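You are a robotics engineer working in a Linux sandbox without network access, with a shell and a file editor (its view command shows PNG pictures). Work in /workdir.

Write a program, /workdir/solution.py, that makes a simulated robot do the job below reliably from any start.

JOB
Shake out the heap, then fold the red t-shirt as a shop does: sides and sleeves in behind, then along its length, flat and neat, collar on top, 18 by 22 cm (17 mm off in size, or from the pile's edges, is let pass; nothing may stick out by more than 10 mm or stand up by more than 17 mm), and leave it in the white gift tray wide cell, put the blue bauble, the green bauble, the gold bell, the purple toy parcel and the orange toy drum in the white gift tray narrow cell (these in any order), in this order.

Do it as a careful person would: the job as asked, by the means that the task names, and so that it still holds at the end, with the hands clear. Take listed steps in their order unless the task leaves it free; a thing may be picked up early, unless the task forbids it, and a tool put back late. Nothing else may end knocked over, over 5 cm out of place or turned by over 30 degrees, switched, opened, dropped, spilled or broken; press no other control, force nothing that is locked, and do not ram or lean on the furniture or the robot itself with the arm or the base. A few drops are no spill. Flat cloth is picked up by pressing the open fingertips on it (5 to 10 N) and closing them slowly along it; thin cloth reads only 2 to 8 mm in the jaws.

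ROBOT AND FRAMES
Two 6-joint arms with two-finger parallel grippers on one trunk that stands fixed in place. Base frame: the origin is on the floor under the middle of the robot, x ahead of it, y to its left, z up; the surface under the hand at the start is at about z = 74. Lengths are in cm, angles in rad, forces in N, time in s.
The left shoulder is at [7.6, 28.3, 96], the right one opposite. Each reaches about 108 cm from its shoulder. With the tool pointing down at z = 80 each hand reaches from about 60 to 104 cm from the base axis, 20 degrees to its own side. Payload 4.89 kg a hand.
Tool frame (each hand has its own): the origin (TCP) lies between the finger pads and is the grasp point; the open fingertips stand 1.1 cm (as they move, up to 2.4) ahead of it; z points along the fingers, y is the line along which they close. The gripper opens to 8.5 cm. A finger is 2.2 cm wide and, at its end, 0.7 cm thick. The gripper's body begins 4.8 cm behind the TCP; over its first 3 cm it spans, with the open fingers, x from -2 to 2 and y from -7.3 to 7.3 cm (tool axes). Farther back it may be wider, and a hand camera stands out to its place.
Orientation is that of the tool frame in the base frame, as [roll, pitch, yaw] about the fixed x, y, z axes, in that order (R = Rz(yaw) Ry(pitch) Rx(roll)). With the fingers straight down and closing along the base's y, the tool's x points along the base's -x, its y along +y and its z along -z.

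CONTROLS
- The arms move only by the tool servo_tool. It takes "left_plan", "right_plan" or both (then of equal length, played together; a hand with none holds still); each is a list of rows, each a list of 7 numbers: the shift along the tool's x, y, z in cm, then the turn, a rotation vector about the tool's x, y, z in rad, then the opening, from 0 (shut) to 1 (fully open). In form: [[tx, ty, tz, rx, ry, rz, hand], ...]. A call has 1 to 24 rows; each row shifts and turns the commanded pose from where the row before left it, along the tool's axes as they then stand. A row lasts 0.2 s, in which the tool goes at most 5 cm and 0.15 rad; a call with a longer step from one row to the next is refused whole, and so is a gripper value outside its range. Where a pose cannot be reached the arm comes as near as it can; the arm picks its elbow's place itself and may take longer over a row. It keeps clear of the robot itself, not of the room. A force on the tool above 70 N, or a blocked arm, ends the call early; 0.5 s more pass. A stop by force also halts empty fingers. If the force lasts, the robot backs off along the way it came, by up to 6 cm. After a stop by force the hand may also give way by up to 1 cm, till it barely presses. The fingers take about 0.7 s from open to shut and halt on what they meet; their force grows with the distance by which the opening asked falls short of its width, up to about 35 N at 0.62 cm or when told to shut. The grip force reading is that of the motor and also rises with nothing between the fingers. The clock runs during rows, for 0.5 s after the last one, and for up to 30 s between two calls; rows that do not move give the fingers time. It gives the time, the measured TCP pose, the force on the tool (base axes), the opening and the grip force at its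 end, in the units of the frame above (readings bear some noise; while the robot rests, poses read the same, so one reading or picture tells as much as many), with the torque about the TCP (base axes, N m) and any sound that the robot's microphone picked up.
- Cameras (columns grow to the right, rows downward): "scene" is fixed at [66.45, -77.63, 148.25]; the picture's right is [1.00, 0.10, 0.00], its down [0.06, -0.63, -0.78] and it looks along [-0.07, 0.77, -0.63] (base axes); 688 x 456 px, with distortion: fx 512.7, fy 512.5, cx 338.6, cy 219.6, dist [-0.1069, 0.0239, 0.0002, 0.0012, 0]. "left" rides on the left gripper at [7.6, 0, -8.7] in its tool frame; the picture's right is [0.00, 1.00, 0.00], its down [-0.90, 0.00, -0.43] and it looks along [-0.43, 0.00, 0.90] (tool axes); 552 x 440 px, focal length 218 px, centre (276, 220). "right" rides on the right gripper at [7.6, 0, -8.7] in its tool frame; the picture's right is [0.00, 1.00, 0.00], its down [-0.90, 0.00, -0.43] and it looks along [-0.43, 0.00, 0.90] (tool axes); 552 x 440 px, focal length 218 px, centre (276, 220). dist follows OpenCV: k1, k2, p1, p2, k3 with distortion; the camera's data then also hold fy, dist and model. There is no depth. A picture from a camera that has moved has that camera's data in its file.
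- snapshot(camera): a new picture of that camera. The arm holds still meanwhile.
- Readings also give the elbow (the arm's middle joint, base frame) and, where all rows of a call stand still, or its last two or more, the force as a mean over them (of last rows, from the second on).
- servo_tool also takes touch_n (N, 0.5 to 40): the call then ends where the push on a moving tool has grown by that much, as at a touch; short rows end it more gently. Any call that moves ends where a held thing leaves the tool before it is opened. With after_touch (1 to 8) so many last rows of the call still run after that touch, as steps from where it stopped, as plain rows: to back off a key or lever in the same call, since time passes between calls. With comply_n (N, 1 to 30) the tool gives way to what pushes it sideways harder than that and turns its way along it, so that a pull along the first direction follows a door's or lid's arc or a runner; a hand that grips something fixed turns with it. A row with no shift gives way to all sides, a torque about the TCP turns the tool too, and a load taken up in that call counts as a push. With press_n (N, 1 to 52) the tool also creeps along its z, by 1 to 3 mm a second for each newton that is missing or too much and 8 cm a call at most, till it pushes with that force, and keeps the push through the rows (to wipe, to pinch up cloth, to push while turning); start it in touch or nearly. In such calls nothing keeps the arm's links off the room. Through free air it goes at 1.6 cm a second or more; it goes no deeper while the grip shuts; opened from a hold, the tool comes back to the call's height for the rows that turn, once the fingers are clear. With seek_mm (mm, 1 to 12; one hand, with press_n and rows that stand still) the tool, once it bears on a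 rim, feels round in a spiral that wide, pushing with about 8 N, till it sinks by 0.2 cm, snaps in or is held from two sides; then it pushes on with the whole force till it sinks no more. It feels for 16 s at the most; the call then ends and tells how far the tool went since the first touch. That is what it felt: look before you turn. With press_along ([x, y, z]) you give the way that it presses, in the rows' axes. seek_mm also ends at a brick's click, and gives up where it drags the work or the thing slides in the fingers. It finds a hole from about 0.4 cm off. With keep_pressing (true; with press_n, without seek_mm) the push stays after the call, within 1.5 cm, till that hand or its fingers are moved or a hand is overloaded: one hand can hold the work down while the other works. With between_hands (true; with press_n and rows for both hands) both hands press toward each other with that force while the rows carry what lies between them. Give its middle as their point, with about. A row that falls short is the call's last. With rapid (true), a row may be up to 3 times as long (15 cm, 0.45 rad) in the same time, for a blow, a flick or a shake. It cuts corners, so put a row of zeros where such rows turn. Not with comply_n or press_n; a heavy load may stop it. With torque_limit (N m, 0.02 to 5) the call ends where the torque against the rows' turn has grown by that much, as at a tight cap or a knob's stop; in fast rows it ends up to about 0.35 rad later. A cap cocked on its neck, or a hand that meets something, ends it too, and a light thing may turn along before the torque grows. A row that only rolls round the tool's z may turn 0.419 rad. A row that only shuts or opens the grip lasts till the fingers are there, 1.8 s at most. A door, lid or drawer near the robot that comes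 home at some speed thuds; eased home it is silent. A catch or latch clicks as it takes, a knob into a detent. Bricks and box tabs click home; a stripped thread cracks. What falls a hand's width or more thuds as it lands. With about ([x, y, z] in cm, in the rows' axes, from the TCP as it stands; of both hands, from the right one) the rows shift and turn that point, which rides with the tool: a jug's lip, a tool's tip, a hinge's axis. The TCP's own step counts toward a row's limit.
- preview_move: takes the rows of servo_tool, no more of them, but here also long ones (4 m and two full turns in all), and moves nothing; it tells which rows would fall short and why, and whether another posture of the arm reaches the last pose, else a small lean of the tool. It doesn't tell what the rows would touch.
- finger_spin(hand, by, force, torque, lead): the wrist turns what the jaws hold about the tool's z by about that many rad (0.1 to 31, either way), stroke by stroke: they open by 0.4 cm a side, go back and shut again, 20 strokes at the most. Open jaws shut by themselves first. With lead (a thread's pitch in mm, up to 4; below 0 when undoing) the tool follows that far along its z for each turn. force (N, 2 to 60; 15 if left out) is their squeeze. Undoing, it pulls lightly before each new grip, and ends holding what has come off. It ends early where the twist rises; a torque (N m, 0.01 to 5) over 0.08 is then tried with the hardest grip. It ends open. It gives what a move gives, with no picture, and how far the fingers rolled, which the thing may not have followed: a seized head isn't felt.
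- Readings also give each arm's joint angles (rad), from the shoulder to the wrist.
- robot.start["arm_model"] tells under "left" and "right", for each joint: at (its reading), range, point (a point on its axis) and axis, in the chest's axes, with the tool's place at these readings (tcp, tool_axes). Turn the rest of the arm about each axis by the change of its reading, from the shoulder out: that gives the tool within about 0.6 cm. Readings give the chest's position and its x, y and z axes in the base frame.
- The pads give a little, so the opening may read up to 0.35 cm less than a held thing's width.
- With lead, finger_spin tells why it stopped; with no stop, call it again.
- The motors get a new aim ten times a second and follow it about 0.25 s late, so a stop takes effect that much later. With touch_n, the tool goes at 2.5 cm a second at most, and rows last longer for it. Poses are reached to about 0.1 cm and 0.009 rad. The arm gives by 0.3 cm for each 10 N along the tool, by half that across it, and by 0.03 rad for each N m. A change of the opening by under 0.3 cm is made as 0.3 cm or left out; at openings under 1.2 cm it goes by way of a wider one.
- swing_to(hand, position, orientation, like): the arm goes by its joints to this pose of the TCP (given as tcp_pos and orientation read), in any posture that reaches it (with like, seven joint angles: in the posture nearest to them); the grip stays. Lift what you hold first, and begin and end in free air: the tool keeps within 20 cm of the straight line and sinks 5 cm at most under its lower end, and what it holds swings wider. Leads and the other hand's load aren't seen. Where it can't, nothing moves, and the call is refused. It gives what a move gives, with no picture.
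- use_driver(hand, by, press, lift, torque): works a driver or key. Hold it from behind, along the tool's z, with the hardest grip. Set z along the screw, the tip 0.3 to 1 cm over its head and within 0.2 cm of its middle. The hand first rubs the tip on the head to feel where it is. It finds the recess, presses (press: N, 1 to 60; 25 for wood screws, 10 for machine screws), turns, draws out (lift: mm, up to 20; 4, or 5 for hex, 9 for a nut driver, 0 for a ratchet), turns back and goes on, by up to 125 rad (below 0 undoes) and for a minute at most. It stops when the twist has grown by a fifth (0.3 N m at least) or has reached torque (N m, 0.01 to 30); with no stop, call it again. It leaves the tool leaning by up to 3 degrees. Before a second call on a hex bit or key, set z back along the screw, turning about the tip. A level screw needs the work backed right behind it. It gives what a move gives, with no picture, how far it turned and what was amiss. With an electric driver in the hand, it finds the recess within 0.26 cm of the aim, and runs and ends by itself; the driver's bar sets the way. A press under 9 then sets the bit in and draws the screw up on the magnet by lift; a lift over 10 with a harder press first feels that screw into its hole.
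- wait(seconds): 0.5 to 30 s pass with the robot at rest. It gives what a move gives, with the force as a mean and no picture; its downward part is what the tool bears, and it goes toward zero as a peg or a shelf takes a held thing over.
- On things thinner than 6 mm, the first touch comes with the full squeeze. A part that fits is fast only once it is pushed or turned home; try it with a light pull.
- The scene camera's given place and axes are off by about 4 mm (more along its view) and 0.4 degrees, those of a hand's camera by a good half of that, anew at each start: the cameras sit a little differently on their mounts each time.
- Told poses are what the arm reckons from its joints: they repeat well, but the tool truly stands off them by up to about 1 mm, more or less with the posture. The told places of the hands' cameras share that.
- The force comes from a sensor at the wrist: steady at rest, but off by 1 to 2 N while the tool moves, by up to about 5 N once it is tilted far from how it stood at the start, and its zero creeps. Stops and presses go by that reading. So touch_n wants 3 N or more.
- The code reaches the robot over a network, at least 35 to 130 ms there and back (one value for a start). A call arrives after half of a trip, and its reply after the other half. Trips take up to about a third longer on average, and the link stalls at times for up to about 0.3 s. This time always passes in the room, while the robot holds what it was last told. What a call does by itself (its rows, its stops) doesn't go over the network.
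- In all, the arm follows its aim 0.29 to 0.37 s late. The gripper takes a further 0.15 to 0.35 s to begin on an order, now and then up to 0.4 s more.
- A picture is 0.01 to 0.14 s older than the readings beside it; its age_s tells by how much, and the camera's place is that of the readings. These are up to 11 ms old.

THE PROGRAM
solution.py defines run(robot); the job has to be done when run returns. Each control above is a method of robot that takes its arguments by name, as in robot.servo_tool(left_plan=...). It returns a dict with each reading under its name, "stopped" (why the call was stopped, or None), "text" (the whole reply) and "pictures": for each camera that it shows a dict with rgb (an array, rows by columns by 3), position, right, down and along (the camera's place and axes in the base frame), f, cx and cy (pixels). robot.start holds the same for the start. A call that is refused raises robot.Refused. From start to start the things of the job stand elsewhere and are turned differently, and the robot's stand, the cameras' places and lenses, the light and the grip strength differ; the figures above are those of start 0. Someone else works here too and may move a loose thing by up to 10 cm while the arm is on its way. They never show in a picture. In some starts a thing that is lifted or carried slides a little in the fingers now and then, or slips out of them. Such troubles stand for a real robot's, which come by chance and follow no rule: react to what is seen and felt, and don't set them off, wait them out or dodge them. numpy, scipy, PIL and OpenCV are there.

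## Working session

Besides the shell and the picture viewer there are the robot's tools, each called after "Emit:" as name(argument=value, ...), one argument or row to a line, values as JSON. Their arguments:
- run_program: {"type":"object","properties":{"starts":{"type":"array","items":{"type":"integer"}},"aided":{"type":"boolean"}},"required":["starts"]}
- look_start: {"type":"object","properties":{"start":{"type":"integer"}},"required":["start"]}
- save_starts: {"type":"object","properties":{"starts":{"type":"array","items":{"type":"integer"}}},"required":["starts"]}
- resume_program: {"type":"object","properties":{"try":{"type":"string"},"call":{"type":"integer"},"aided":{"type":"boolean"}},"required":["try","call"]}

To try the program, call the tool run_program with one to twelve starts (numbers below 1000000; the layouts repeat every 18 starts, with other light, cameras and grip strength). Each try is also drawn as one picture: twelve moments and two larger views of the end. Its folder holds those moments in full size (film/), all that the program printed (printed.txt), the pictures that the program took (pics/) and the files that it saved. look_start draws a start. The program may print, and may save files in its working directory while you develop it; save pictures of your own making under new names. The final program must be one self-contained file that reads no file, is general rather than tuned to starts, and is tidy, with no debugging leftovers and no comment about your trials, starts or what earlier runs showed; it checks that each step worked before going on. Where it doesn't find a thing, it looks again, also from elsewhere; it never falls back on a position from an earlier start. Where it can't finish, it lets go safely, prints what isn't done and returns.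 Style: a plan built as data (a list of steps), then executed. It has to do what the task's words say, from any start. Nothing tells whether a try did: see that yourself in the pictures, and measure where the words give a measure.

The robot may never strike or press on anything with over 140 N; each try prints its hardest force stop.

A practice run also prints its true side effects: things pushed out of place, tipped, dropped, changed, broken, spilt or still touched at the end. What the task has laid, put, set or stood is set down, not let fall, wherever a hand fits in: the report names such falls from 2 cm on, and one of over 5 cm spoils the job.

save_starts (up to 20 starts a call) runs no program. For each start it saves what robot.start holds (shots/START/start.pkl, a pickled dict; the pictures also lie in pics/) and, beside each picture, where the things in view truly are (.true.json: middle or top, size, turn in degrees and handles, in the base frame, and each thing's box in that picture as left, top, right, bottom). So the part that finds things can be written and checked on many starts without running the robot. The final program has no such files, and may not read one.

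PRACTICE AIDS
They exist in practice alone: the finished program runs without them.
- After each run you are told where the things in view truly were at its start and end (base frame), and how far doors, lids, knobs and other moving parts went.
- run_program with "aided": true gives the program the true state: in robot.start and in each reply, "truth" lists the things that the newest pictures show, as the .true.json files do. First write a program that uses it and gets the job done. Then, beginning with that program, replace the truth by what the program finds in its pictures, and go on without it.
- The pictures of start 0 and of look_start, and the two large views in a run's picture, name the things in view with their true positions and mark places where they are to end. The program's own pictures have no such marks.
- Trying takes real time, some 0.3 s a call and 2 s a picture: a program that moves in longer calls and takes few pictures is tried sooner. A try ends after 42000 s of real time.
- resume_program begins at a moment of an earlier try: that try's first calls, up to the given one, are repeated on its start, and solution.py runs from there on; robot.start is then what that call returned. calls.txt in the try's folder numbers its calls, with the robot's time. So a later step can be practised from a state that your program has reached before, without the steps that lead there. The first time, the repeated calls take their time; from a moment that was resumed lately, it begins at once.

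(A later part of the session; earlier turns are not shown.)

```bash
cd /workdir && cat src/c_cloth.py
```

```text
# ------------------------------------------------------------------ the workplace

class Workplace(Arms):
    """The arms at the table: knows where the mat and the tray are, and how to get a view."""

    def __init__(self, robot):
        super().__init__(robot)
        self.mat = self.tray = None

    def raised(self, hand):
        """The hand's pose, lifted clear of the things on the table."""
        return within_reach(hand, self.spot(hand), max(self.height(hand), 9.0), self.axes(hand))

    def go(self, poses):
        """Takes empty hands to these poses, opening them on the way."""
        ways = {h: [self.raised(h), (*pose, JAW)] for h, pose in poses.items()
                if np.linalg.norm(self.tcp(h) - pose[0]) > 0.5 or not np.allclose(self.axes(h), pose[1], atol=0.03)}
        if ways:
            self.move(ways)

    def rest_pose(self, hand):
        if hand == "left":
            return (*(self.mat.centre + (6, 47)), 104), fingers_down(0, -0.3)
        return (*(self.mat.centre + (-2, -6)), 106), fingers_down()

    def parked(self):
        """A pose of the left hand that leaves the tray to the right one."""
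        return (58, self.tray.centre[1] + 42, 112), fingers_down()

    def view_from(self, hand, tcp, axes):
        """Takes a picture from this pose, with the other hand at rest unless it holds something."""
        self.go({h: (tcp, axes) if h == hand else self.rest_pose(h) for h in HANDS if h not in self.holding})
        return self.picture(hand)

    def find_mat(self):
        """Looks over the right half of the table, and again from over the mat if it was not all in view."""
        spots = [np.array(spot, float) for spot in ((62, -30), (55, -10), (55, -50), (55, 10))]
        for _ in range(6):
            spot = spots.pop(0)
            self.go({"right": ((*spot, 122), fingers_down(0, -0.2)),
                     "left": ((58, spot[1] + 50, 112), fingers_down(0, -0.2))})
            try:
                self.mat = Mat(Chart(self.picture("right"), spot, (45, 60), height=0))
            except Trouble:
                spots.append(spot)
                continue
            log("mat", self.mat.near, self.mat.far, self.mat.right, self.mat.left, self.mat.whole)  #D
            if self.mat.whole or np.linalg.norm(self.mat.centre + (6, 0) - spot) < 4:
                return
            spots.insert(0, self.mat.centre + (6, 0))
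        raise Trouble("the green mat was not found")

    def find_tray(self):
        """Looks for the tray to the left of the mat; returns the picture that shows it."""
        tcp, axes = self.rest_pose("left")
        for shift in ((0, 0, 0), (0, 0, 12), (10, 10, 8), (-6, 14, 8), (4, -10, 8)):
            picture = self.view_from("left", np.add(tcp, shift), axes)
            try:
                self.tray = Tray(picture, np.add(tcp, shift)[:2] - (5, 0))
                log("tray", self.tray.pose, self.tray.score, self.tray.shown)  #D
                return picture
            except Trouble:
                continue
        raise Trouble("the gift tray was not found")

    def see_shirt(self):
        """The shirt as it lies on the mat."""
        middle = np.array([self.mat.near + 24, self.mat.centre[1]])
        for shift in ((7, 0), (10, 12), (4, -12)):
            picture = self.view_from("right", (*(middle + shift), 117), fingers_down(0, -0.22))
            self.truth()  #D
            try:
                return Shirt(Chart(picture, middle, (34, 42)), self.mat)
            except Trouble:
                continue
        raise Trouble("the shirt is not on the mat")

    def see_pile(self):
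        """The shirt as it lies in the tray."""
        picture = self.find_tray()
        self.truth()  #D
        return Shirt(Chart(picture, self.tray.wide, (24, 24), height=1.8), self.tray)


# ------------------------------------------------------------------ the shirt

# Where to pinch, the line along which the fingers close, the way to shift if they close empty, the turn about the
# vertical after lifting, and the (spot, height) path that must be in reach afterwards.
Grip = namedtuple("Grip", "spot closing inward twist path", defaults=(0.0, ()))

# Held by two corners: how far the shirt hangs down, and how far apart the hands may go.
HOLDS = {"diagonal": (31, 49.0), "sleeves": (31, 45.5), "hem": (40, 30.2)}
PILE_WIDTH, PILE_LENGTH = 18.0, 22.0
SIZE_LIMIT, JUT_LIMIT, BULGE_LIMIT = 1.7, 1.0, 1.7
STRIP_WIDTHS = np.array([17.3, 17.5])   # between the fold lines, at shoulders and hem; the last fold widens the strip
STRETCH = 2.0               # keeps the line of a side fold from sagging between the hands
TOP_HALF = {-1: 20.3, 1: 20.6}          # from the collar to where the strip is picked up, by the way its hem points
INSET = 4.8                 # from the strip's edges to the hands
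SPLAY = 0.22                # the hands lean apart, so that the side folds stay shut while the strip hangs
COLLAR_CREEP = 1.15         # how much farther from the star the collar lies once the strip has hung
# A side fold as (inward from the fold line, height): up until the flap hangs, then out so that it trails.
SHOULDER_PATH = [(3, 5), (8, 11), (14.5, 17.5), (16.5, 17.5), (16.5, 14), (13, 11.5), (10, 9), (5.5, 5.2), (2.5, 3)]
HEM_PATH = [(2, 4), (6, 8), (11, 12.5), (13, 13), (13, 11), (11, 8.5), (10, 6.5), (5.5, 5.2), (2.5, 3)]
# The last fold as (from the cell's middle toward the fold, height): both halves touch down, then trail.
TRAY_PATH = [(-9, 28), (-9, 22.5), (-12, 22.2), (-11.5, 20.5), (-8, 17.8), (0, 11.5), (7, 5.5), (8.6, 2.0)]


class Folder:
    """The steps that concern the shirt. Each checks its result and raises Trouble if that is not right."""

    def __init__(self, work):
        self.work = work
        self.grasp = {}             # the hands at work on the cloth, and the orientation each tries to keep
        self.drape = None           # the shirt as it was last laid down
        self.trail = np.zeros(2)    # the direction in which its loose end lay then
        self.lay = None             # its edges, once it lies flat
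        self.piles = 0              # how often it has been folded into the tray

    # ---- handling cloth

    @staticmethod
    def stance(hand, grip, pitch):
        """The hand's orientation for the pinch and for carrying, with its camera turned from the other hand."""
        usual = (-0.4 if hand == "left" else 0.4) - grip.twist / 2
        yaw, lean = square_on(hand, grip.spot, usual + (bearing(grip.closing) - usual) % np.pi - np.pi / 2, pitch)
        return fingers_down(yaw, lean), fingers_down(yaw + grip.twist, pitch)

    def choose(self, options, pitch):
        """The first of the options (hand -> Grip) that the arms can reach, and their stances for it."""
        for grips in options:
            stances = {h: self.stance(h, grip, pitch) for h, grip in grips.items()}
            ways = {h: [self.work.raised(h)] + [(tcp_over(grips[h].spot, height, axes), axes) for height in (8, 0.3)]
                    for h, (axes, _) in stances.items()}
            onward = self.along({h: grip.path for h, grip in grips.items()}, {h: stances[h][1] for h in grips})
            if self.work.reaches({h: ways[h] + onward[h] for h in grips}):
                return grips, stances
        raise Trouble("the cloth is out of reach")

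    def pinch(self, options, width=2.5, force=6.0, pitch=0.0):
        """Presses the open fingertips on the cloth and closes them; returns the option that was taken."""
        grips, stances = self.choose(options, pitch)
        work, hover = self.work, 13 if len(grips) == 1 else 8
        self.grasp.update({h: stances[h][1] for h in grips})
        for attempt in range(3):
            poses = {h: (grip.spot + 0.8 * attempt * grip.inward, stances[h][0])
                     for h, grip in grips.items() if h not in work.holding}
            work.move({h: [work.raised(h), (tcp_over(spot, hover, axes), axes, width), (tcp_over(spot, 5.2, axes),)]
                       for h, (spot, axes) in poses.items()})
            work.move({h: [(tcp_over(spot, -1.2, axes),)] for h, (spot, axes) in poses.items()}, step=0.5, touch_n=4)
            work.set_jaws({h: 0 for h in poses}, press_n=force + attempt)
            work.say("pinch")  #D
            work.holding |= {h for h in poses if work.opening(h) > EMPTY}
            if work.holding >= set(grips):
                return grips
        raise Trouble("the fingers closed without cloth")

    @staticmethod
    def along(paths, grasp, splay=0.0):
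        """Poses for paths of (spot, height). The hands lean where their reach needs it. They lean apart by `splay`,
        and by more where one works behind the other, so that the arms pass each other."""
        ways = {h: [] for h in paths}
        for points in zip(*paths.values()):
            hinge = unit(np.subtract(points[0][0], points[-1][0]))
            for h, (spot, height) in zip(paths, points):
                lean = max(splay, 0.6 * hinge[0] ** 2) * (-1 if h == "left" else 1) * min(1, height / 8)
                ways[h].append(within_reach(h, spot, height, turn([lean, 0, 0]) @ grasp[h], hinge))
        return ways

    def carry(self, paths, step=4.3, splay=0.0):
        """Takes the fingertips along paths of (spot, height)."""
        work = self.work
        points = {h: np.array([[*spot, height] for spot, height in [(work.spot(h), work.height(h)), *path]])
                  for h, path in paths.items()}
        counts = np.ceil(np.max([np.linalg.norm(np.diff(p, axis=0), axis=1) for p in points.values()], 0) / step + 1e-6)
        shares = np.concatenate([leg + np.arange(1, n + 1) / n for leg, n in enumerate(counts)])
        points = {h: np.array([np.interp(shares, np.arange(len(p)), c) for c in p.T]).T for h, p in points.items()}
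        paths = {h: [(row[:2], row[2]) for row in p] for h, p in points.items()}
        work.move(self.along(paths, self.grasp, splay), step=4.9)

    def carry_level(self, path, span, splay=0.0):
        """Carries with `span` from the right hand to the left; the path is that of their middle."""
        self.carry({h: [(spot + side * span / 2, height) for spot, height in path] for h, side in zip(HANDS, (1, -1))},
                   splay=splay)

    def span(self):
        return self.work.spot("left") - self.work.spot("right")

    def shake(self, stroke=7.0):
        work = self.work
        work.send({h: [[*(work.axes(h).T @ (0, 0, way * stroke)), 0, 0, 0, 0] for way in (-1, 1) * 3] + [[0] * 7]
                   for h in work.holding}, rapid=True)

    def tighten(self, most):
        """Moves the hands apart bit by bit until the cloth between them is just taut, or they are `most` apart."""
        work, pulls = self.work, []
        while True:
            pulls.append((work.reading["right_contact_force"][1] - work.reading["left_contact_force"][1]) / 2)
            gain = min(1.7, most - np.linalg.norm(self.span()))
            if gain < 0.3 or pulls[-1] > np.median(pulls[:3]) + 1.2:
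                log("     pulls", np.array(pulls))  #D
                work.say("taut")  #D
                return
            work.move({h: [(work.tcp(h) + (0, side * gain / 2, 0),)] for h, side in zip(HANDS, (1, -1))})

    def release(self, width=2.4):
        if self.grasp:
            self.work.set_jaws({h: width for h in self.grasp})
        self.grasp = {}

    def let_go(self):
        """Lowers onto the mat whatever cloth is still held, and opens the hands."""
        work = self.work
        for _ in range(2):
            if not (work.holding and self.grasp):
                break
            middle, goal = np.mean([work.spot(h) for h in self.grasp], 0), work.mat.centre + (0, 8)
            path = [(goal, 3)] if work.mat.covers(middle, 5.0) else [(middle, 48), (goal, 48), (goal, 3)]
            try:
                self.carry({h: [(spot + work.spot(h) - middle, height) for spot, height in path] for h in self.grasp})
                break
            except Trouble:
                continue
        self.release(3.0)

    # ---- shaking out and spreading

    def shake_out(self):
        """Shakes the shirt out until it lies with a single crease and both sleeves free."""
        for _ in range(4):
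            self.hang_by_tips()
            if self.drape.match > 0.9 and self.corner_grips("sleeves"):
                return
        raise Trouble("its sleeves do not come free")

    def hang_by_tips(self):
        """Hangs the shirt from one tip and shakes it, takes the end that hung lowest too, and lays it down."""
        work, mat = self.work, self.work.mat
        try:
            shirt, lift, tips = work.see_shirt(), 14, []
        except Trouble:
            shirt, lift = work.see_pile(), 56
            tips = [(shirt.centre + 8 * self.trail, self.trail)]
            work.go({"left": work.parked()})
        tips += sorted(shirt.tips(), key=lambda tip: -tip[1] @ self.trail)
        self.pinch(({"right": grip} for grip in self.tip_grips(shirt, tips)), width=3.0)
        lane = mat.near + 18
        self.carry({"right": [(work.spot("right"), lift), ((lane, mat.centre[1] + 8), max(lift, 45)),
                              ((lane, mat.left - 8), 58)]})
        self.shake()
        work.truth()  #D
        self.carry({"right": [((lane, mat.left - 9), 52), ((lane, mat.right + 3), 9)]})
        picture = work.view_from("left", (lane, mat.left - 5, 104), fingers_down(-np.pi / 2, 0.2))
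        shirt = Shirt(Chart(picture, (lane, mat.left - 16), (24, 24)), mat)
        tip = shirt.points[np.argmax(np.linalg.norm(shirt.points - work.spot("right"), axis=1))]
        way = unit(tip - shirt.points[np.linalg.norm(shirt.points - tip, axis=1) < 5].mean(0))
        log("end", tip, way)  #D
        self.pinch(({"left": grip} for grip in self.tip_grips(shirt, [(tip, way), (tip, LEFT)])), width=3.0)
        self.lay_out(-1, *HOLDS["diagonal"])

    @staticmethod
    def tip_grips(shirt, tips):
        for tip, way in tips:
            try:
                yield Grip(shirt.purchase(tip, way, normal(way), 2.4), normal(way), -way)
            except Trouble:
                continue

    def corner_grips(self, kind):
        """The ways to share both hem corners or both sleeve tips between the hands; none if they do not lie free."""
        shirt, options = self.drape.shirt, []
        corners = sorted(self.drape.corners(kind), key=lambda corner: corner[0] @ (0.5, -1))
        for pair in (corners, corners[::-1]) if corners else ():
            along = unit(pair[0][0] - pair[1][0])
            twist, grips = bearing(along[::-1]), {}
            with suppress(Trouble):
                for hand, (near, way) in zip(HANDS, pair):
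                    closing = normal(along if kind == "hem" else way)
                    grips[hand] = Grip(shirt.purchase(near, way, closing, 2.5) - 0.5 * way, closing, -way, twist)
                if abs(twist) < 2.2 and np.linalg.norm(grips["left"].spot - grips["right"].spot) > 18:
                    options.append(grips)
        return options

    def lay_out(self, trail, hang, most):
        """Stretches the shirt between both hands, shakes it, and draws it over the mat so that it trails flat."""
        work, mat = self.work, self.work.mat
        apart = min(np.linalg.norm(self.span()), most) - 1.5
        middle = np.array([mat.near + (12 if trail < 0 else 26), mat.centre[1]])
        self.carry({h: [(work.spot(h) + 0.08 * (middle - work.spot(h)), 12), (middle + side * apart / 2 * LEFT, 44)]
                    for h, side in zip(HANDS, (1, -1))})
        self.shake()
        self.tighten(most)
        apart, depth = np.linalg.norm(self.span()) - 0.2, hang + 4
        spare = np.clip((mat.far - mat.near - depth) / 2, -2.5, 3)
        low = np.clip(56 - depth / 2, mat.near + spare, max(mat.near + spare, mat.far - depth - 1))
        end = low + 2 if trail > 0 else low + depth - 3
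        start = np.clip(end + trail * (hang + 2), mat.near + 0.5, mat.far - 1.5)
        lane = min(mat.centre[1] + 3, mat.left - 5 - apart / 2)
        self.grasp = {h: turn([0, trail * 0.5 * (hang > 35), 0]) @ axes for h, axes in self.grasp.items()}
        self.carry_level([(np.array([x, lane]), height) for x, height in (
            (start, hang + 7), (start, hang + 3), (start - trail, hang + 0.5), (start - 4.5 * trail, hang - 2.3),
            (end + 3 * trail, 3.8), (end, 1.6))], apart * LEFT)
        work.say("laid")  #D
        self.release(2.6)
        self.trail = trail * AHEAD
        self.drape = Drape(work.see_shirt(), np.array([end - 1.5 * trail, lane]), self.trail)
        drape = self.drape  #D
        log("drape t=%.0f apart" % work.reading["clock"], apart, "trail", trail, "match", drape.match, drape.fit, "flat", drape.flat, "print", drape.shirt.print_area, [k for k in CORNERS if drape.corners(k)])  #D
        DEBUG(drape)  #D

    def lies_ready(self):
        """Whether the shirt lies flat, straight and face up."""
        drape = self.drape
        if not (drape.flat and drape.match > 0.87 and drape.shirt.star is not None):
            return False
        self.lay = lay = Lay(drape.shirt, drape.place(np.array([0, LENGTH])) - drape.place(np.zeros(2))).straightened()
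        log("lay len", lay.length, "collar err", lay.collar_error, "widths", lay.width(0.55), lay.width(0.9), "down", lay.down, "neck off", lay.neck - (lay.side(1, 0.6) + lay.side(-1, 0.6)) / 2, "star v", lay.star - lay.collar)  #D
        return (abs(lay.down[0]) > 0.97 and lay.length > LENGTH - 1.5 and lay.collar_error < 0.45
                and min(map(lay.width, (0.55, 0.72, 0.9))) > BODY_WIDTH - 1.1)

    def spread(self):
        """Lays the shirt down by its sleeves, turning it over if need be, and then by its hem, until it lies ready."""
        hold, turned = "diagonal", False
        for _ in range(7):
            drape, hem_free = self.drape, bool(self.corner_grips("hem"))
            face_down = not turned and drape.shirt.print_area < 1.5 and not drape.covered(PRINT_FOOT)
            smooth = hold != "hem" and drape.match > (0.86 if hold == "sleeves" else 0.945)
            hold, turned = "hem" if hem_free and smooth and not face_down else "sleeves", face_down and hem_free
            if drape.match < 0.84 or not self.corner_grips(hold):
                raise Trouble("no pair of corners lies free")
            log("round", hold, "turn" * turned)  #D
            self.pinch(self.corner_grips(hold))
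            side = np.sign((self.work.spot("left") - drape.shirt.centre) @ normal(self.span()))
            self.lay_out(-side if turned else side, *HOLDS[hold])
            if self.lies_ready():
                return
        raise Trouble("the shirt will not lie flat")

    # ---- folding

    @staticmethod
    def fold_options(ends, out, drag):
        """Ways to share a side fold between the hands; `drag` draws the shirt outward as well."""
        for before in sorted({max(0.0, drag - 4), drag if drag > 4 else 0.0}):
            grips = []
            for spot, path, inward in sorted(ends, key=lambda end: end[0][0]):
                path = [(0, 2.0), *path, (0, 1.6), (before - drag, 1.0)]
                pulls = STRETCH / 2 * np.interp(range(len(path)), (0, 2, len(path) - 4, len(path) - 1), (0, 1, 1, 0))
                grips.append(Grip(spot, out, inward, path=[(spot + (before - d) * out - pull * inward, height)
                                                           for (d, height), pull in zip(path, pulls)]))
            yield dict(zip(HANDS, grips))
            yield dict(zip(HANDS, grips[::-1]))

    def fold_side(self, name):
        """Lifts the shirt along one fold line and lays it back so that the side and sleeve trail under it."""
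        work, lay, first = self.work, self.lay, name == "left"
        side = np.sign(normal(lay.down)[1]) * (1 if first else -1)
        if first:
            shoulder, hem = np.array([lay.neck, lay.hem_middle()]) + side * (STRIP_WIDTHS / 2 + 0.3)
        else:
            shoulder, hem = np.array([lay.side(-side, 0), lay.side(-side, 1)]) + side * STRIP_WIDTHS
        ends = [(lay.place(shoulder, lay.top(shoulder) + 2.0), SHOULDER_PATH, lay.down),
                (lay.place(hem, lay.bottom(hem) - 2.2), HEM_PATH, -lay.down)]
        drag = max(5.0, min(-16.0, work.mat.left - 8) - ends[0][0][1]) if first else 0.0
        grips = self.pinch(self.fold_options(ends, side * normal(lay.down), drag), width=3.0)
        log("     drag", drag, "before", (grips["left"].path[0][0] - grips["left"].spot)[1])  #D
        self.carry({h: [(spot + work.spot(h) - grip.spot, height) for spot, height in grip.path]
                    for h, grip in grips.items()}, step=3.5)
        self.release()
        self.lay = lay = Lay(work.see_shirt(), lay.down)
        edge, widths = lay.edge(side, 0.09, 0.96), [lay.width(share) for share in (0.1, 0.3, 0.5, 0.7, 0.9)]
        crooked = np.ptp(edge - np.polyval(np.polyfit(range(len(edge)), edge, 1), range(len(edge))))
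        off_centre = abs(side * (lay.side(side, 0.3) - lay.neck) - STRIP_WIDTHS[0] / 2)
        log("fold t=%.0f" % work.reading["clock"], name, "edge range", np.ptp(edge), crooked, "widths", *widths, "neck to edge", side * (lay.side(side, 0.3) - lay.neck), "len", lay.length, lay.collar_error, "star v", lay.star - lay.collar)  #D
        DEBUG(lay)  #D
        if crooked > 1.8 or off_centre > 1.7 or abs(lay.length - LENGTH - 1) > 2.2:
            raise Untidy("the fold is not straight")
        if not first and np.abs(np.subtract(widths, STRIP_WIDTHS.mean())).max() > 1.7:
            raise Untidy(f"the strip is {min(widths):.1f} to {max(widths):.1f} cm wide")

    def fold_into_tray(self):
        """Picks the strip up at half its length and draws it into the wide cell, the hem half underneath."""
        work, lay = self.work, self.lay
        work.find_tray()
        way, side = np.sign(lay.down[0]), np.sign(normal(lay.down)[1])
        twist = bearing(work.tray.along) - bearing(way * lay.down)
        spots = [lay.place(lay.side(s, 0.5) - s * INSET, lay.collar + TOP_HALF[way]) for s in (side, -side)]
        self.pinch([{h: Grip(spot, lay.down, np.zeros(2), twist) for h, spot in zip(HANDS, spots)}],
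                   width=7.0, force=8.0, pitch=0.45)
        apart, middle = np.linalg.norm(self.span()) + 0.3, work.spot("right") + self.span() / 2
        self.carry_level([(middle, 14), (middle, 31), (work.tray.wide - 9 * way * work.tray.along, 31)],
                         apart * normal(work.tray.along), SPLAY)
        work.say("hung"); work.truth()  #D
        try:
            moved = Tray(work.picture("left"), work.tray.centre)
            log("tray again", moved.pose, moved.score, moved.shown)  #D
            if np.linalg.norm(moved.wide - work.tray.wide) > 1.2:
                work.tray = moved
        except Trouble:
            print("The cloth hides the tray; going by the look just before.")
        onward, across = way * work.tray.along, normal(work.tray.along)
        self.carry_level([(work.tray.wide + x * onward, height) for x, height in TRAY_PATH], apart * across, SPLAY)
        work.say("laid")  #D
        self.release()
        self.pat([work.tray.wide + 9.5 * onward + y * across for y in (-6.5, 0, 6.5)])
        self.check_pile(onward)

    def pat(self, spots):
        """Presses the fold down where it stood up between the fingers."""
        work, axes = self.work, fingers_down()
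        work.move({h: [(work.tcp(h) + (0, 0, 8),)] for h in HANDS})
        work.go({"right": work.rest_pose("right")})
        for spot in spots:
            work.move({"left": [(tcp_over(work.spot("left"), 7, work.axes("left")),),
                                (tcp_over(spot, 7, axes), axes, 2.0), (tcp_over(spot, 5, axes),)]})
            work.move({"left": [(tcp_over(spot, 0.3, axes),)]}, step=0.5, touch_n=6)
        work.move({"left": [(tcp_over(work.spot("left"), 9, axes),)]})

    def check_pile(self, down):
        """Measures the folded shirt in the tray."""
        work = self.work
        work.find_tray()
        pile = Pile([work.view_from("left", (*(work.tray.wide + (6, y)), z), fingers_down(0, -0.3))
                     for y, z in ((-4, 94), (4, 94), (0, 100))], work.tray, down)
        work.truth()  #D
        log("pile t=%.0f len" % work.reading["clock"], pile.length, "width", pile.width, "usual", pile.usual_width, "widths", *[pile.lay.width(share) for share in (0.15, 0.3, 0.5, 0.7, 0.85)], "height", pile.height, "bulge", pile.bulge, "juts", pile.juts, "star u", pile.lay.neck, "axis", pile.lay.down)  #D
        DEBUG(pile)  #D
        self.piles += 1
        hem_jut = pile.lay.star - pile.lay.first - (self.lay.star - self.lay.collar + COLLAR_CREEP)
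        jut = max(pile.jut, hem_jut)
        print(f"The pile is {pile.usual_width:.1f} to {pile.width:.1f} cm wide, {pile.length:.1f} cm long and "
              f"{pile.height:.1f} cm high; its edges stick out by {pile.jut:.1f} cm, the hem by {hem_jut:.1f} cm, "
              f"and it stands up by {pile.bulge:.1f} cm.")
        sizes = np.array([pile.usual_width, pile.width, pile.length])
        if abs(sizes - (PILE_WIDTH, PILE_WIDTH, PILE_LENGTH)).max() > SIZE_LIMIT - 0.05:
            raise Untidy("the pile is off in size")
        if jut > JUT_LIMIT - 0.01:
            raise Untidy("something sticks out of the pile")
        if pile.bulge > BULGE_LIMIT - 0.1 or pile.height > 4.0 + 0.3 * self.piles:     # each folding leaves creases
            raise Untidy("the pile is not flat")
```

```bash
cd /workdir && cat src/a_arms.py src/z_main.py src/x_cycles.py src/dbg.py
```

```text
"""Spread and fold the red t-shirt, lay it in the gift tray's wide cell, and fill the narrow cell.

Lengths are in cm, angles in rad, forces in N; places are in the base frame.
"""
from collections import Counter, namedtuple
from contextlib import suppress
from itertools import combinations

import cv2
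import numpy as np
from scipy import ndimage, optimize
from scipy.spatial.transform import Rotation
import time  #D
T0 = time.time()  #D
def log(*a):  #D
    with open("log.txt", "a") as f:  #D
        print(*[np.round(v, 2).tolist() if isinstance(v, (np.ndarray, float, np.floating)) else v for v in a], file=f)  #D

HANDS = ("left", "right")
TABLE = 74.0
JAW = 8.5                   # widest opening
FINGERTIP = 2.4             # how far the shut fingertips stand ahead of the TCP
EMPTY = 0.08                # shut jaws that read less than this hold nothing
ARM_BASE = {"left": np.array([6.0, 42.0, 96.0]), "right": np.array([6.0, -42.0, 96.0])}
ARM_SPAN = 80.0             # usable length of upper arm plus forearm
AHEAD, LEFT = np.array([1.0, 0.0]), np.array([0.0, 1.0])


class Trouble(Exception):
    """A step did not work; the message says what was seen or felt."""


class Untidy(Trouble):
    """A step was carried out, but its result is not as neat as it should be."""


# ------------------------------------------------------------------ geometry

def unit(v):
    return np.asarray(v, float) / max(np.linalg.norm(v), 1e-9)


def normal(v):
    return np.array([-v[1], v[0]])


def heading(angle):
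    return np.array([np.cos(angle), np.sin(angle)])


def bearing(v):
    return float(np.arctan2(v[1], v[0]))


def turn(vector):
    return Rotation.from_rotvec(vector).as_matrix()


def fingers_down(yaw=0.0, pitch=0.0):
    """Tool orientation. At yaw 0 the jaws close along y and the camera is on the robot's side;
    a positive pitch swings the fingertips away from the camera."""
    return turn([0, 0, yaw]) @ np.diag([-1.0, 1.0, -1.0]) @ turn([0, -pitch, 0])


def fingertip(axes):
    """From the TCP to the lowest edge of the fingertips."""
    return FINGERTIP * axes[..., 2] - 1.1 * np.clip(axes[..., 2, :1] / 0.3, -1, 1) * axes[..., 0]


def tcp_over(spot, height, axes):
    """The TCP that brings the fingertips `height` above `spot` on the table."""
    return np.array([spot[0], spot[1], TABLE + height]) - fingertip(axes)


def strain(hand, spot, height, choices):
    """For each orientation: by how much it would overstretch the arm, cramp it, or dip the hand's body."""
    fingers = choices[..., 2]
    wrist = tcp_over(spot, height, choices) - 24.2 * fingers
    distance = {h: np.linalg.norm((wrist - ARM_BASE[h])[:, :2], axis=1) for h in HANDS}
    wrist = wrist - ARM_BASE[hand]
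    offset = np.sign(ARM_BASE[hand][1]) * np.arcsin(np.minimum(1, 13.4 / distance[hand]))
    plane = np.arctan2(wrist[:, 1], wrist[:, 0]) + offset
    out = np.stack([np.cos(plane), np.sin(plane), 0 * plane], 1)
    back = np.cross(fingers, np.cross((0, 0, 1), out))
    joint = wrist - 10.0 * back / np.maximum(np.linalg.norm(back, axis=1, keepdims=True), 1e-6)
    faults = [np.hypot((joint * out).sum(1), joint[:, 2]) - ARM_SPAN,
              30 * (np.arccos(-fingers[:, 2].clip(-1, 1)) - min(1.3, 0.62 + 0.07 * height)),
              *((32 if h == hand else 38) - distance[h] for h in HANDS)]
    return np.maximum(faults, 0).sum(0)


LEANS = np.mgrid[-43:44, -43:44].reshape(2, -1).T * 0.03
LEAN_TURNS = turn(LEANS @ np.array([[0, -1, 0], [1, 0, 0]]))


def within_reach(hand, spot, height, axes, hinge=(0, 0)):
    """The pose over `spot`, leaning no more than the arm needs (about `hinge` if that will do)."""
    choices = LEAN_TURNS @ axes
    best = choices[np.argmin(strain(hand, spot, height, choices) + (LEANS ** 2).sum(1) + 2 * (LEANS @ hinge) ** 2)]
    return tcp_over(spot, height, best), best


def square_on(hand, spot, yaw, pitch):
    """The yaw and pitch nearest to these with which the arm can set both fingertips down on `spot`."""
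    changes = np.mgrid[-10:11, -16:17].reshape(2, -1).T * 0.05
    choices = np.array([fingers_down(*angles) for angles in changes + (yaw, pitch)])
    return changes[np.argmin(strain(hand, spot, 3.0, choices) + changes ** 2 @ (2, 1))] + (yaw, pitch)


# ------------------------------------------------------------------ the arms

class Arms:
    """Moves the hands along waypoints (tcp, axes, opening); what is left out or None stays as it is."""

    def __init__(self, robot):
        self.robot = robot
        self.reading = robot.start
        self.asked = {h: min(JAW, self.opening(h)) for h in HANDS}
        self.holding = set()

    def tcp(self, hand):
        return np.array(self.reading[hand + "_tcp_pos"], float)

    def axes(self, hand):
        return Rotation.from_euler("xyz", self.reading[hand + "_orientation"]).as_matrix()

    def spot(self, hand):
        return (self.tcp(hand) + fingertip(self.axes(hand)))[:2]

    def height(self, hand):
        return (self.tcp(hand) + fingertip(self.axes(hand)))[2] - TABLE

    def opening(self, hand):
        return self.reading[hand + "_opening"]

    def picture(self, camera):
        return self.robot.snapshot(camera=camera)["pictures"][camera]

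    def say(self, tag):  #D
        r = self.reading  #D
        log("  ", tag, "t=%.0f/%.0f" % (r["clock"], time.time() - T0), *["%s%s F%s o=%.2f g=%.0f" % (h[0], np.round(r[h + "_tcp_pos"], 1).tolist(), np.round(r[h + "_contact_force"]).astype(int).tolist(), r[h + "_opening"], r[h + "_grip_force"]) for h in HANDS])  #D
    def truth(self, name="red t-shirt"):  #D
        for t in self.robot.snapshot(camera="scene").get("truth", []) or []:  #D
            if t["name"] == name:  #D
                log("     TRUE", t["own_corners"], "neck", t["neck"], "top", t["top_z"], "open", t["lies_open"], "corners", t["corners"], "c", t["centre"])  #D

    @staticmethod
    def plans(rows):
        return {h + "_plan": [[*map(float, row[:6]), float(np.clip(row[6] / JAW, 0, 1))] for row in rows[h]]
                for h in rows}

    def send(self, rows, **options):
        """One call of the servo; raises Trouble when something held is lost."""
        try:
            self.reading = self.robot.servo_tool(**self.plans(rows), **options)
        except self.robot.Refused as refusal:
            raise Trouble(f"a move was refused: {refusal}") from None
        self.asked.update({h: rows[h][-1][6] for h in rows})
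        if self.reading["stopped"] and "as much as was asked" not in self.reading["stopped"]: log("   STOP", self.reading["stopped"][:120])  #D
        lost = [h for h in self.holding if self.opening(h) < EMPTY]
        self.holding -= set(lost)
        if lost:
            self.say("lost")  #D
            raise Trouble(f"the {lost[0]} hand lost what it held")

    def track(self, ways, step, swing):
        """Cuts the hands' waypoints into equally many poses, each one row from the one before."""
        poses = {h: [(self.tcp(h), self.axes(h), self.asked[h])] for h in ways}
        for goals in zip(*ways.values()):
            legs = {}
            for h, goal in zip(ways, goals):
                here = poses[h][-1]
                there = [old if new is None else new for old, new in zip(here, (*goal, None, None))]
                legs[h] = (here, np.asarray(there[0], float) - here[0],
                           Rotation.from_matrix(here[1].T @ there[1]).as_rotvec(), there[2] - here[2])
            count = max(max(np.linalg.norm(shift) / step, np.linalg.norm(twist) / swing, 1)
                        for _, shift, twist, _ in legs.values())
            for share in np.linspace(0, 1, int(np.ceil(count)) + 1)[1:]:
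                for h, (here, shift, twist, widen) in legs.items():
                    poses[h].append((here[0] + shift * share, here[1] @ turn(twist * share), here[2] + widen * share))
        return poses

    @staticmethod
    def rows(poses):
        return [[*(a[1].T @ (b[0] - a[0])), *Rotation.from_matrix(a[1].T @ b[1]).as_rotvec(), b[2]]
                for a, b in zip(poses, poses[1:])]

    def reaches(self, ways):
        """Whether the arms can follow these waypoints; nothing moves."""
        rows = {h: self.rows(poses) for h, poses in self.track(ways, np.inf, np.inf).items()}
        try:
            answer = self.robot.preview_move(**self.plans(rows))["text"]
        except self.robot.Refused:
            log("   PREVIEW refused")  #D
            return False
        if "fall short" in answer: log("   PREVIEW", answer[:260].replace("\n", " | "))  #D
        return "fall short" not in answer

    def move(self, ways, step=4.6, swing=0.135, **options):
        """Runs the waypoints of one or both hands together. With touch_n it tells whether it touched."""
        poses = self.track(ways, step, swing)
        last = len(next(iter(poses.values()))) - 1
        for first in range(0, last, 24):
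            end = min(first + 24, last)
            self.send({h: self.rows(poses[h][first:end + 1]) for h in poses}, **options)
            if "touch_n" in options and self.reading["stopped"]:
                return True
            for h in poses:
                miss = np.linalg.norm(self.tcp(h) - poses[h][end][0])
                if miss > 1.5:
                    self.say("SHORT"); log("     want", *[poses[k][end][0] for k in poses], [l[:200] for l in self.reading["text"].split("\n") if "reach" in l or "block" in l])  #D
                    reason = self.reading["stopped"] or "out of reach"
                    raise Trouble(f"the {h} hand stopped {miss:.0f} cm short ({reason})")
        return False

    def set_jaws(self, openings, **options):
        self.holding -= {h for h, width in openings.items() if width > self.opening(h)}
        self.send({h: [[0] * 6 + [width]] for h, width in openings.items()}, **options)


# ------------------------------------------------------------------ the plan

# After a failure the plan goes on from the step named in `back_to`; that may happen `retries` times.
# Nothing follows a `vital` step that has failed for good.
Step = namedtuple("Step", "name action arguments back_to retries vital", defaults=(True,))
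PATIENCE = 1300.0           # after so many seconds an untidy result is kept rather than undone,
TIME_LIMIT = 2000.0         # and after so many nothing is tried again


def make_plan(work, folder, packer):
    shake_out, look_round = "shake out the heap", "find the trinkets"
    return [
        Step("find the mat", work.find_mat, (), "find the mat", 1),
        Step(shake_out, folder.shake_out, (), shake_out, 12),
        Step("spread the shirt", folder.spread, (), shake_out, 12),
        Step("fold the left side in", folder.fold_side, ("left",), shake_out, 12),
        Step("fold the right side in", folder.fold_side, ("right",), shake_out, 12),
        Step("fold it into the wide cell", folder.fold_into_tray, (), shake_out, 12),
        Step(look_round, packer.look_round, (TRINKETS,), look_round, 1, vital=False),
        *(Step("pack the " + name, packer.pack, (name,), "pack the " + name, 5, vital=False) for name in TRINKETS),
        Step("see all five in the narrow cell", packer.check_all, (), look_round, 4),
    ]


def run(robot):
    work = Workplace(robot)
    folder, packer = Folder(work), Packer(work)
    plan = make_plan(work, folder, packer)
    plan = DEVPLAN(plan, work, folder, packer)  #D
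    names, done, retried, index = [step.name for step in plan], set(), Counter(), 0
    while index < len(plan):
        step, index = plan[index], index + 1
        try:
            step.action(*step.arguments)
            done.add(step.name)
            print(f"{work.reading['clock']:4.0f} s  Done: {step.name}.")
        except (Trouble, robot.Refused, ValueError, IndexError, cv2.error) as trouble:
            print(f"{work.reading['clock']:4.0f} s  Could not {step.name}: {trouble}.")
            log("TROUBLE t=%.0f" % work.reading["clock"], step.name, trouble)  #D
            if not isinstance(trouble, Trouble): import traceback; log(traceback.format_exc())  #D
            done.discard(step.name)
            for worker in (packer, folder):
                with suppress(Trouble):
                    worker.let_go()
            untidy = isinstance(trouble, Untidy)
            if work.reading["clock"] > DEV_CLOCK[not step.back_to.startswith("shake")]: retried[step.back_to] = 99  #D
            if untidy and DEV_PASS: continue  #D
            if retried[step.back_to] < step.retries and work.reading["clock"] < (PATIENCE if untidy else TIME_LIMIT):
                retried[step.back_to] += 1
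                index = names.index(step.back_to)
                done -= set(names[index:])
            elif step.vital and not untidy:
                break
    with suppress(Trouble):
        work.move({h: [work.raised(h), within_reach(h, work.spot(h), 25, work.axes(h))] for h in HANDS})
    undone = [name for name in names if name not in done]
    print(f"Not done: {', '.join(undone)}." if undone else "All steps are done.")
    log("END t=%.0f" % work.reading["clock"], undone)  #D
DEV_CLOCK, DEV_PASS = (620, 1200), True
PRINTS = {0: [66.45, -77.63, 148.25], 1: [2.86, -110.99, 156.15], 2: [76.55, 59.65, 170.06], 3: [89.07, -55.92, 166.11], 4: [20.03, -75.02, 150.97], 5: [55.11, -82.34, 142.94], 6: [24.76, -79.05, 150.33], 7: [-4.88, -95.22, 168.35], 8: [81.52, 57.56, 174.39], 9: [13.43, 50.12, 171.25], 10: [31.3, -68.12, 152.17], 11: [4.78, -81.32, 149.97], 12: [91.65, -69.34, 151.74], 13: [95.89, 64.79, 149.96], 14: [6.87, 47.88, 166.15], 15: [33.39, -92.15, 149.72], 16: [27.61, -115.3, 166.12], 17: [25.2, 74.5, 139.44]}
X = {}
X.update(VARIANT)
def settings(k, cycle):
    i = X["starts"].index(k)
    values = {n: np.array(v) if n == "STRIP_WIDTHS" else v for n, v in X["sets"][(i + X.get("shift", 1) * cycle) % len(X["sets"])].items()}
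    globals().update(values)
    log("X", k, cycle, {n: np.round(v, 3).tolist() for n, v in values.items()})
def DEVPLAN(plan, work, folder, packer):
    here = np.array(work.robot.start["pictures"]["scene"]["position"])
    k = min(PRINTS, key=lambda k: np.linalg.norm(here - PRINTS[k]))
    steps = plan[:1]
    for cycle in range(X.get("cycles", 1)):
        steps += [Step("set%d" % cycle, settings, (k, cycle), "", 0)]
        steps += [s._replace(name=s.name + str(cycle), back_to=s.back_to + str(cycle)) for s in plan[1:6]]
    return steps

_N = [0]
def DEBUG(d):
    c = d.shirt.chart
    im = c.rgb[..., ::-1].astype(np.uint8).copy()
    cv2.drawContours(im, cv2.findContours(d.shirt.mask.astype(np.uint8), 0, 1)[0], -1, (255, 255, 0))
    if isinstance(d, Pile):
        v = cv2.applyColorMap(np.clip(d.heights / 5.2 * 255, 0, 255).astype(np.uint8), cv2.COLORMAP_TURBO)
        v[~d.shirt.mask] //= 4
        _N[0] += 1
        cv2.imwrite("pile_%02d.png" % _N[0], np.vstack([im[25:-35, 25:-25], v[25:-35, 25:-25]]))
        return
    if isinstance(d, Drape):
        P = np.array([d.place(a + (b - a) * t) for a, b in zip(OUTLINE, np.roll(OUTLINE, 1, 0)) for t in np.linspace(0, 1, 10)])
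        for q in (P - c.corner) / c.cell:
            cv2.circle(im, (int(q[1]), int(q[0])), 1, (0, 255, 255), -1)
        cv2.putText(im, "%.2f" % d.match, (5, 60), 0, 0.8, (0, 255, 255), 2)
    _N[0] += 1
    cv2.imwrite("dbg_%02d.png" % _N[0], im[30:-30, 40:-40])
```

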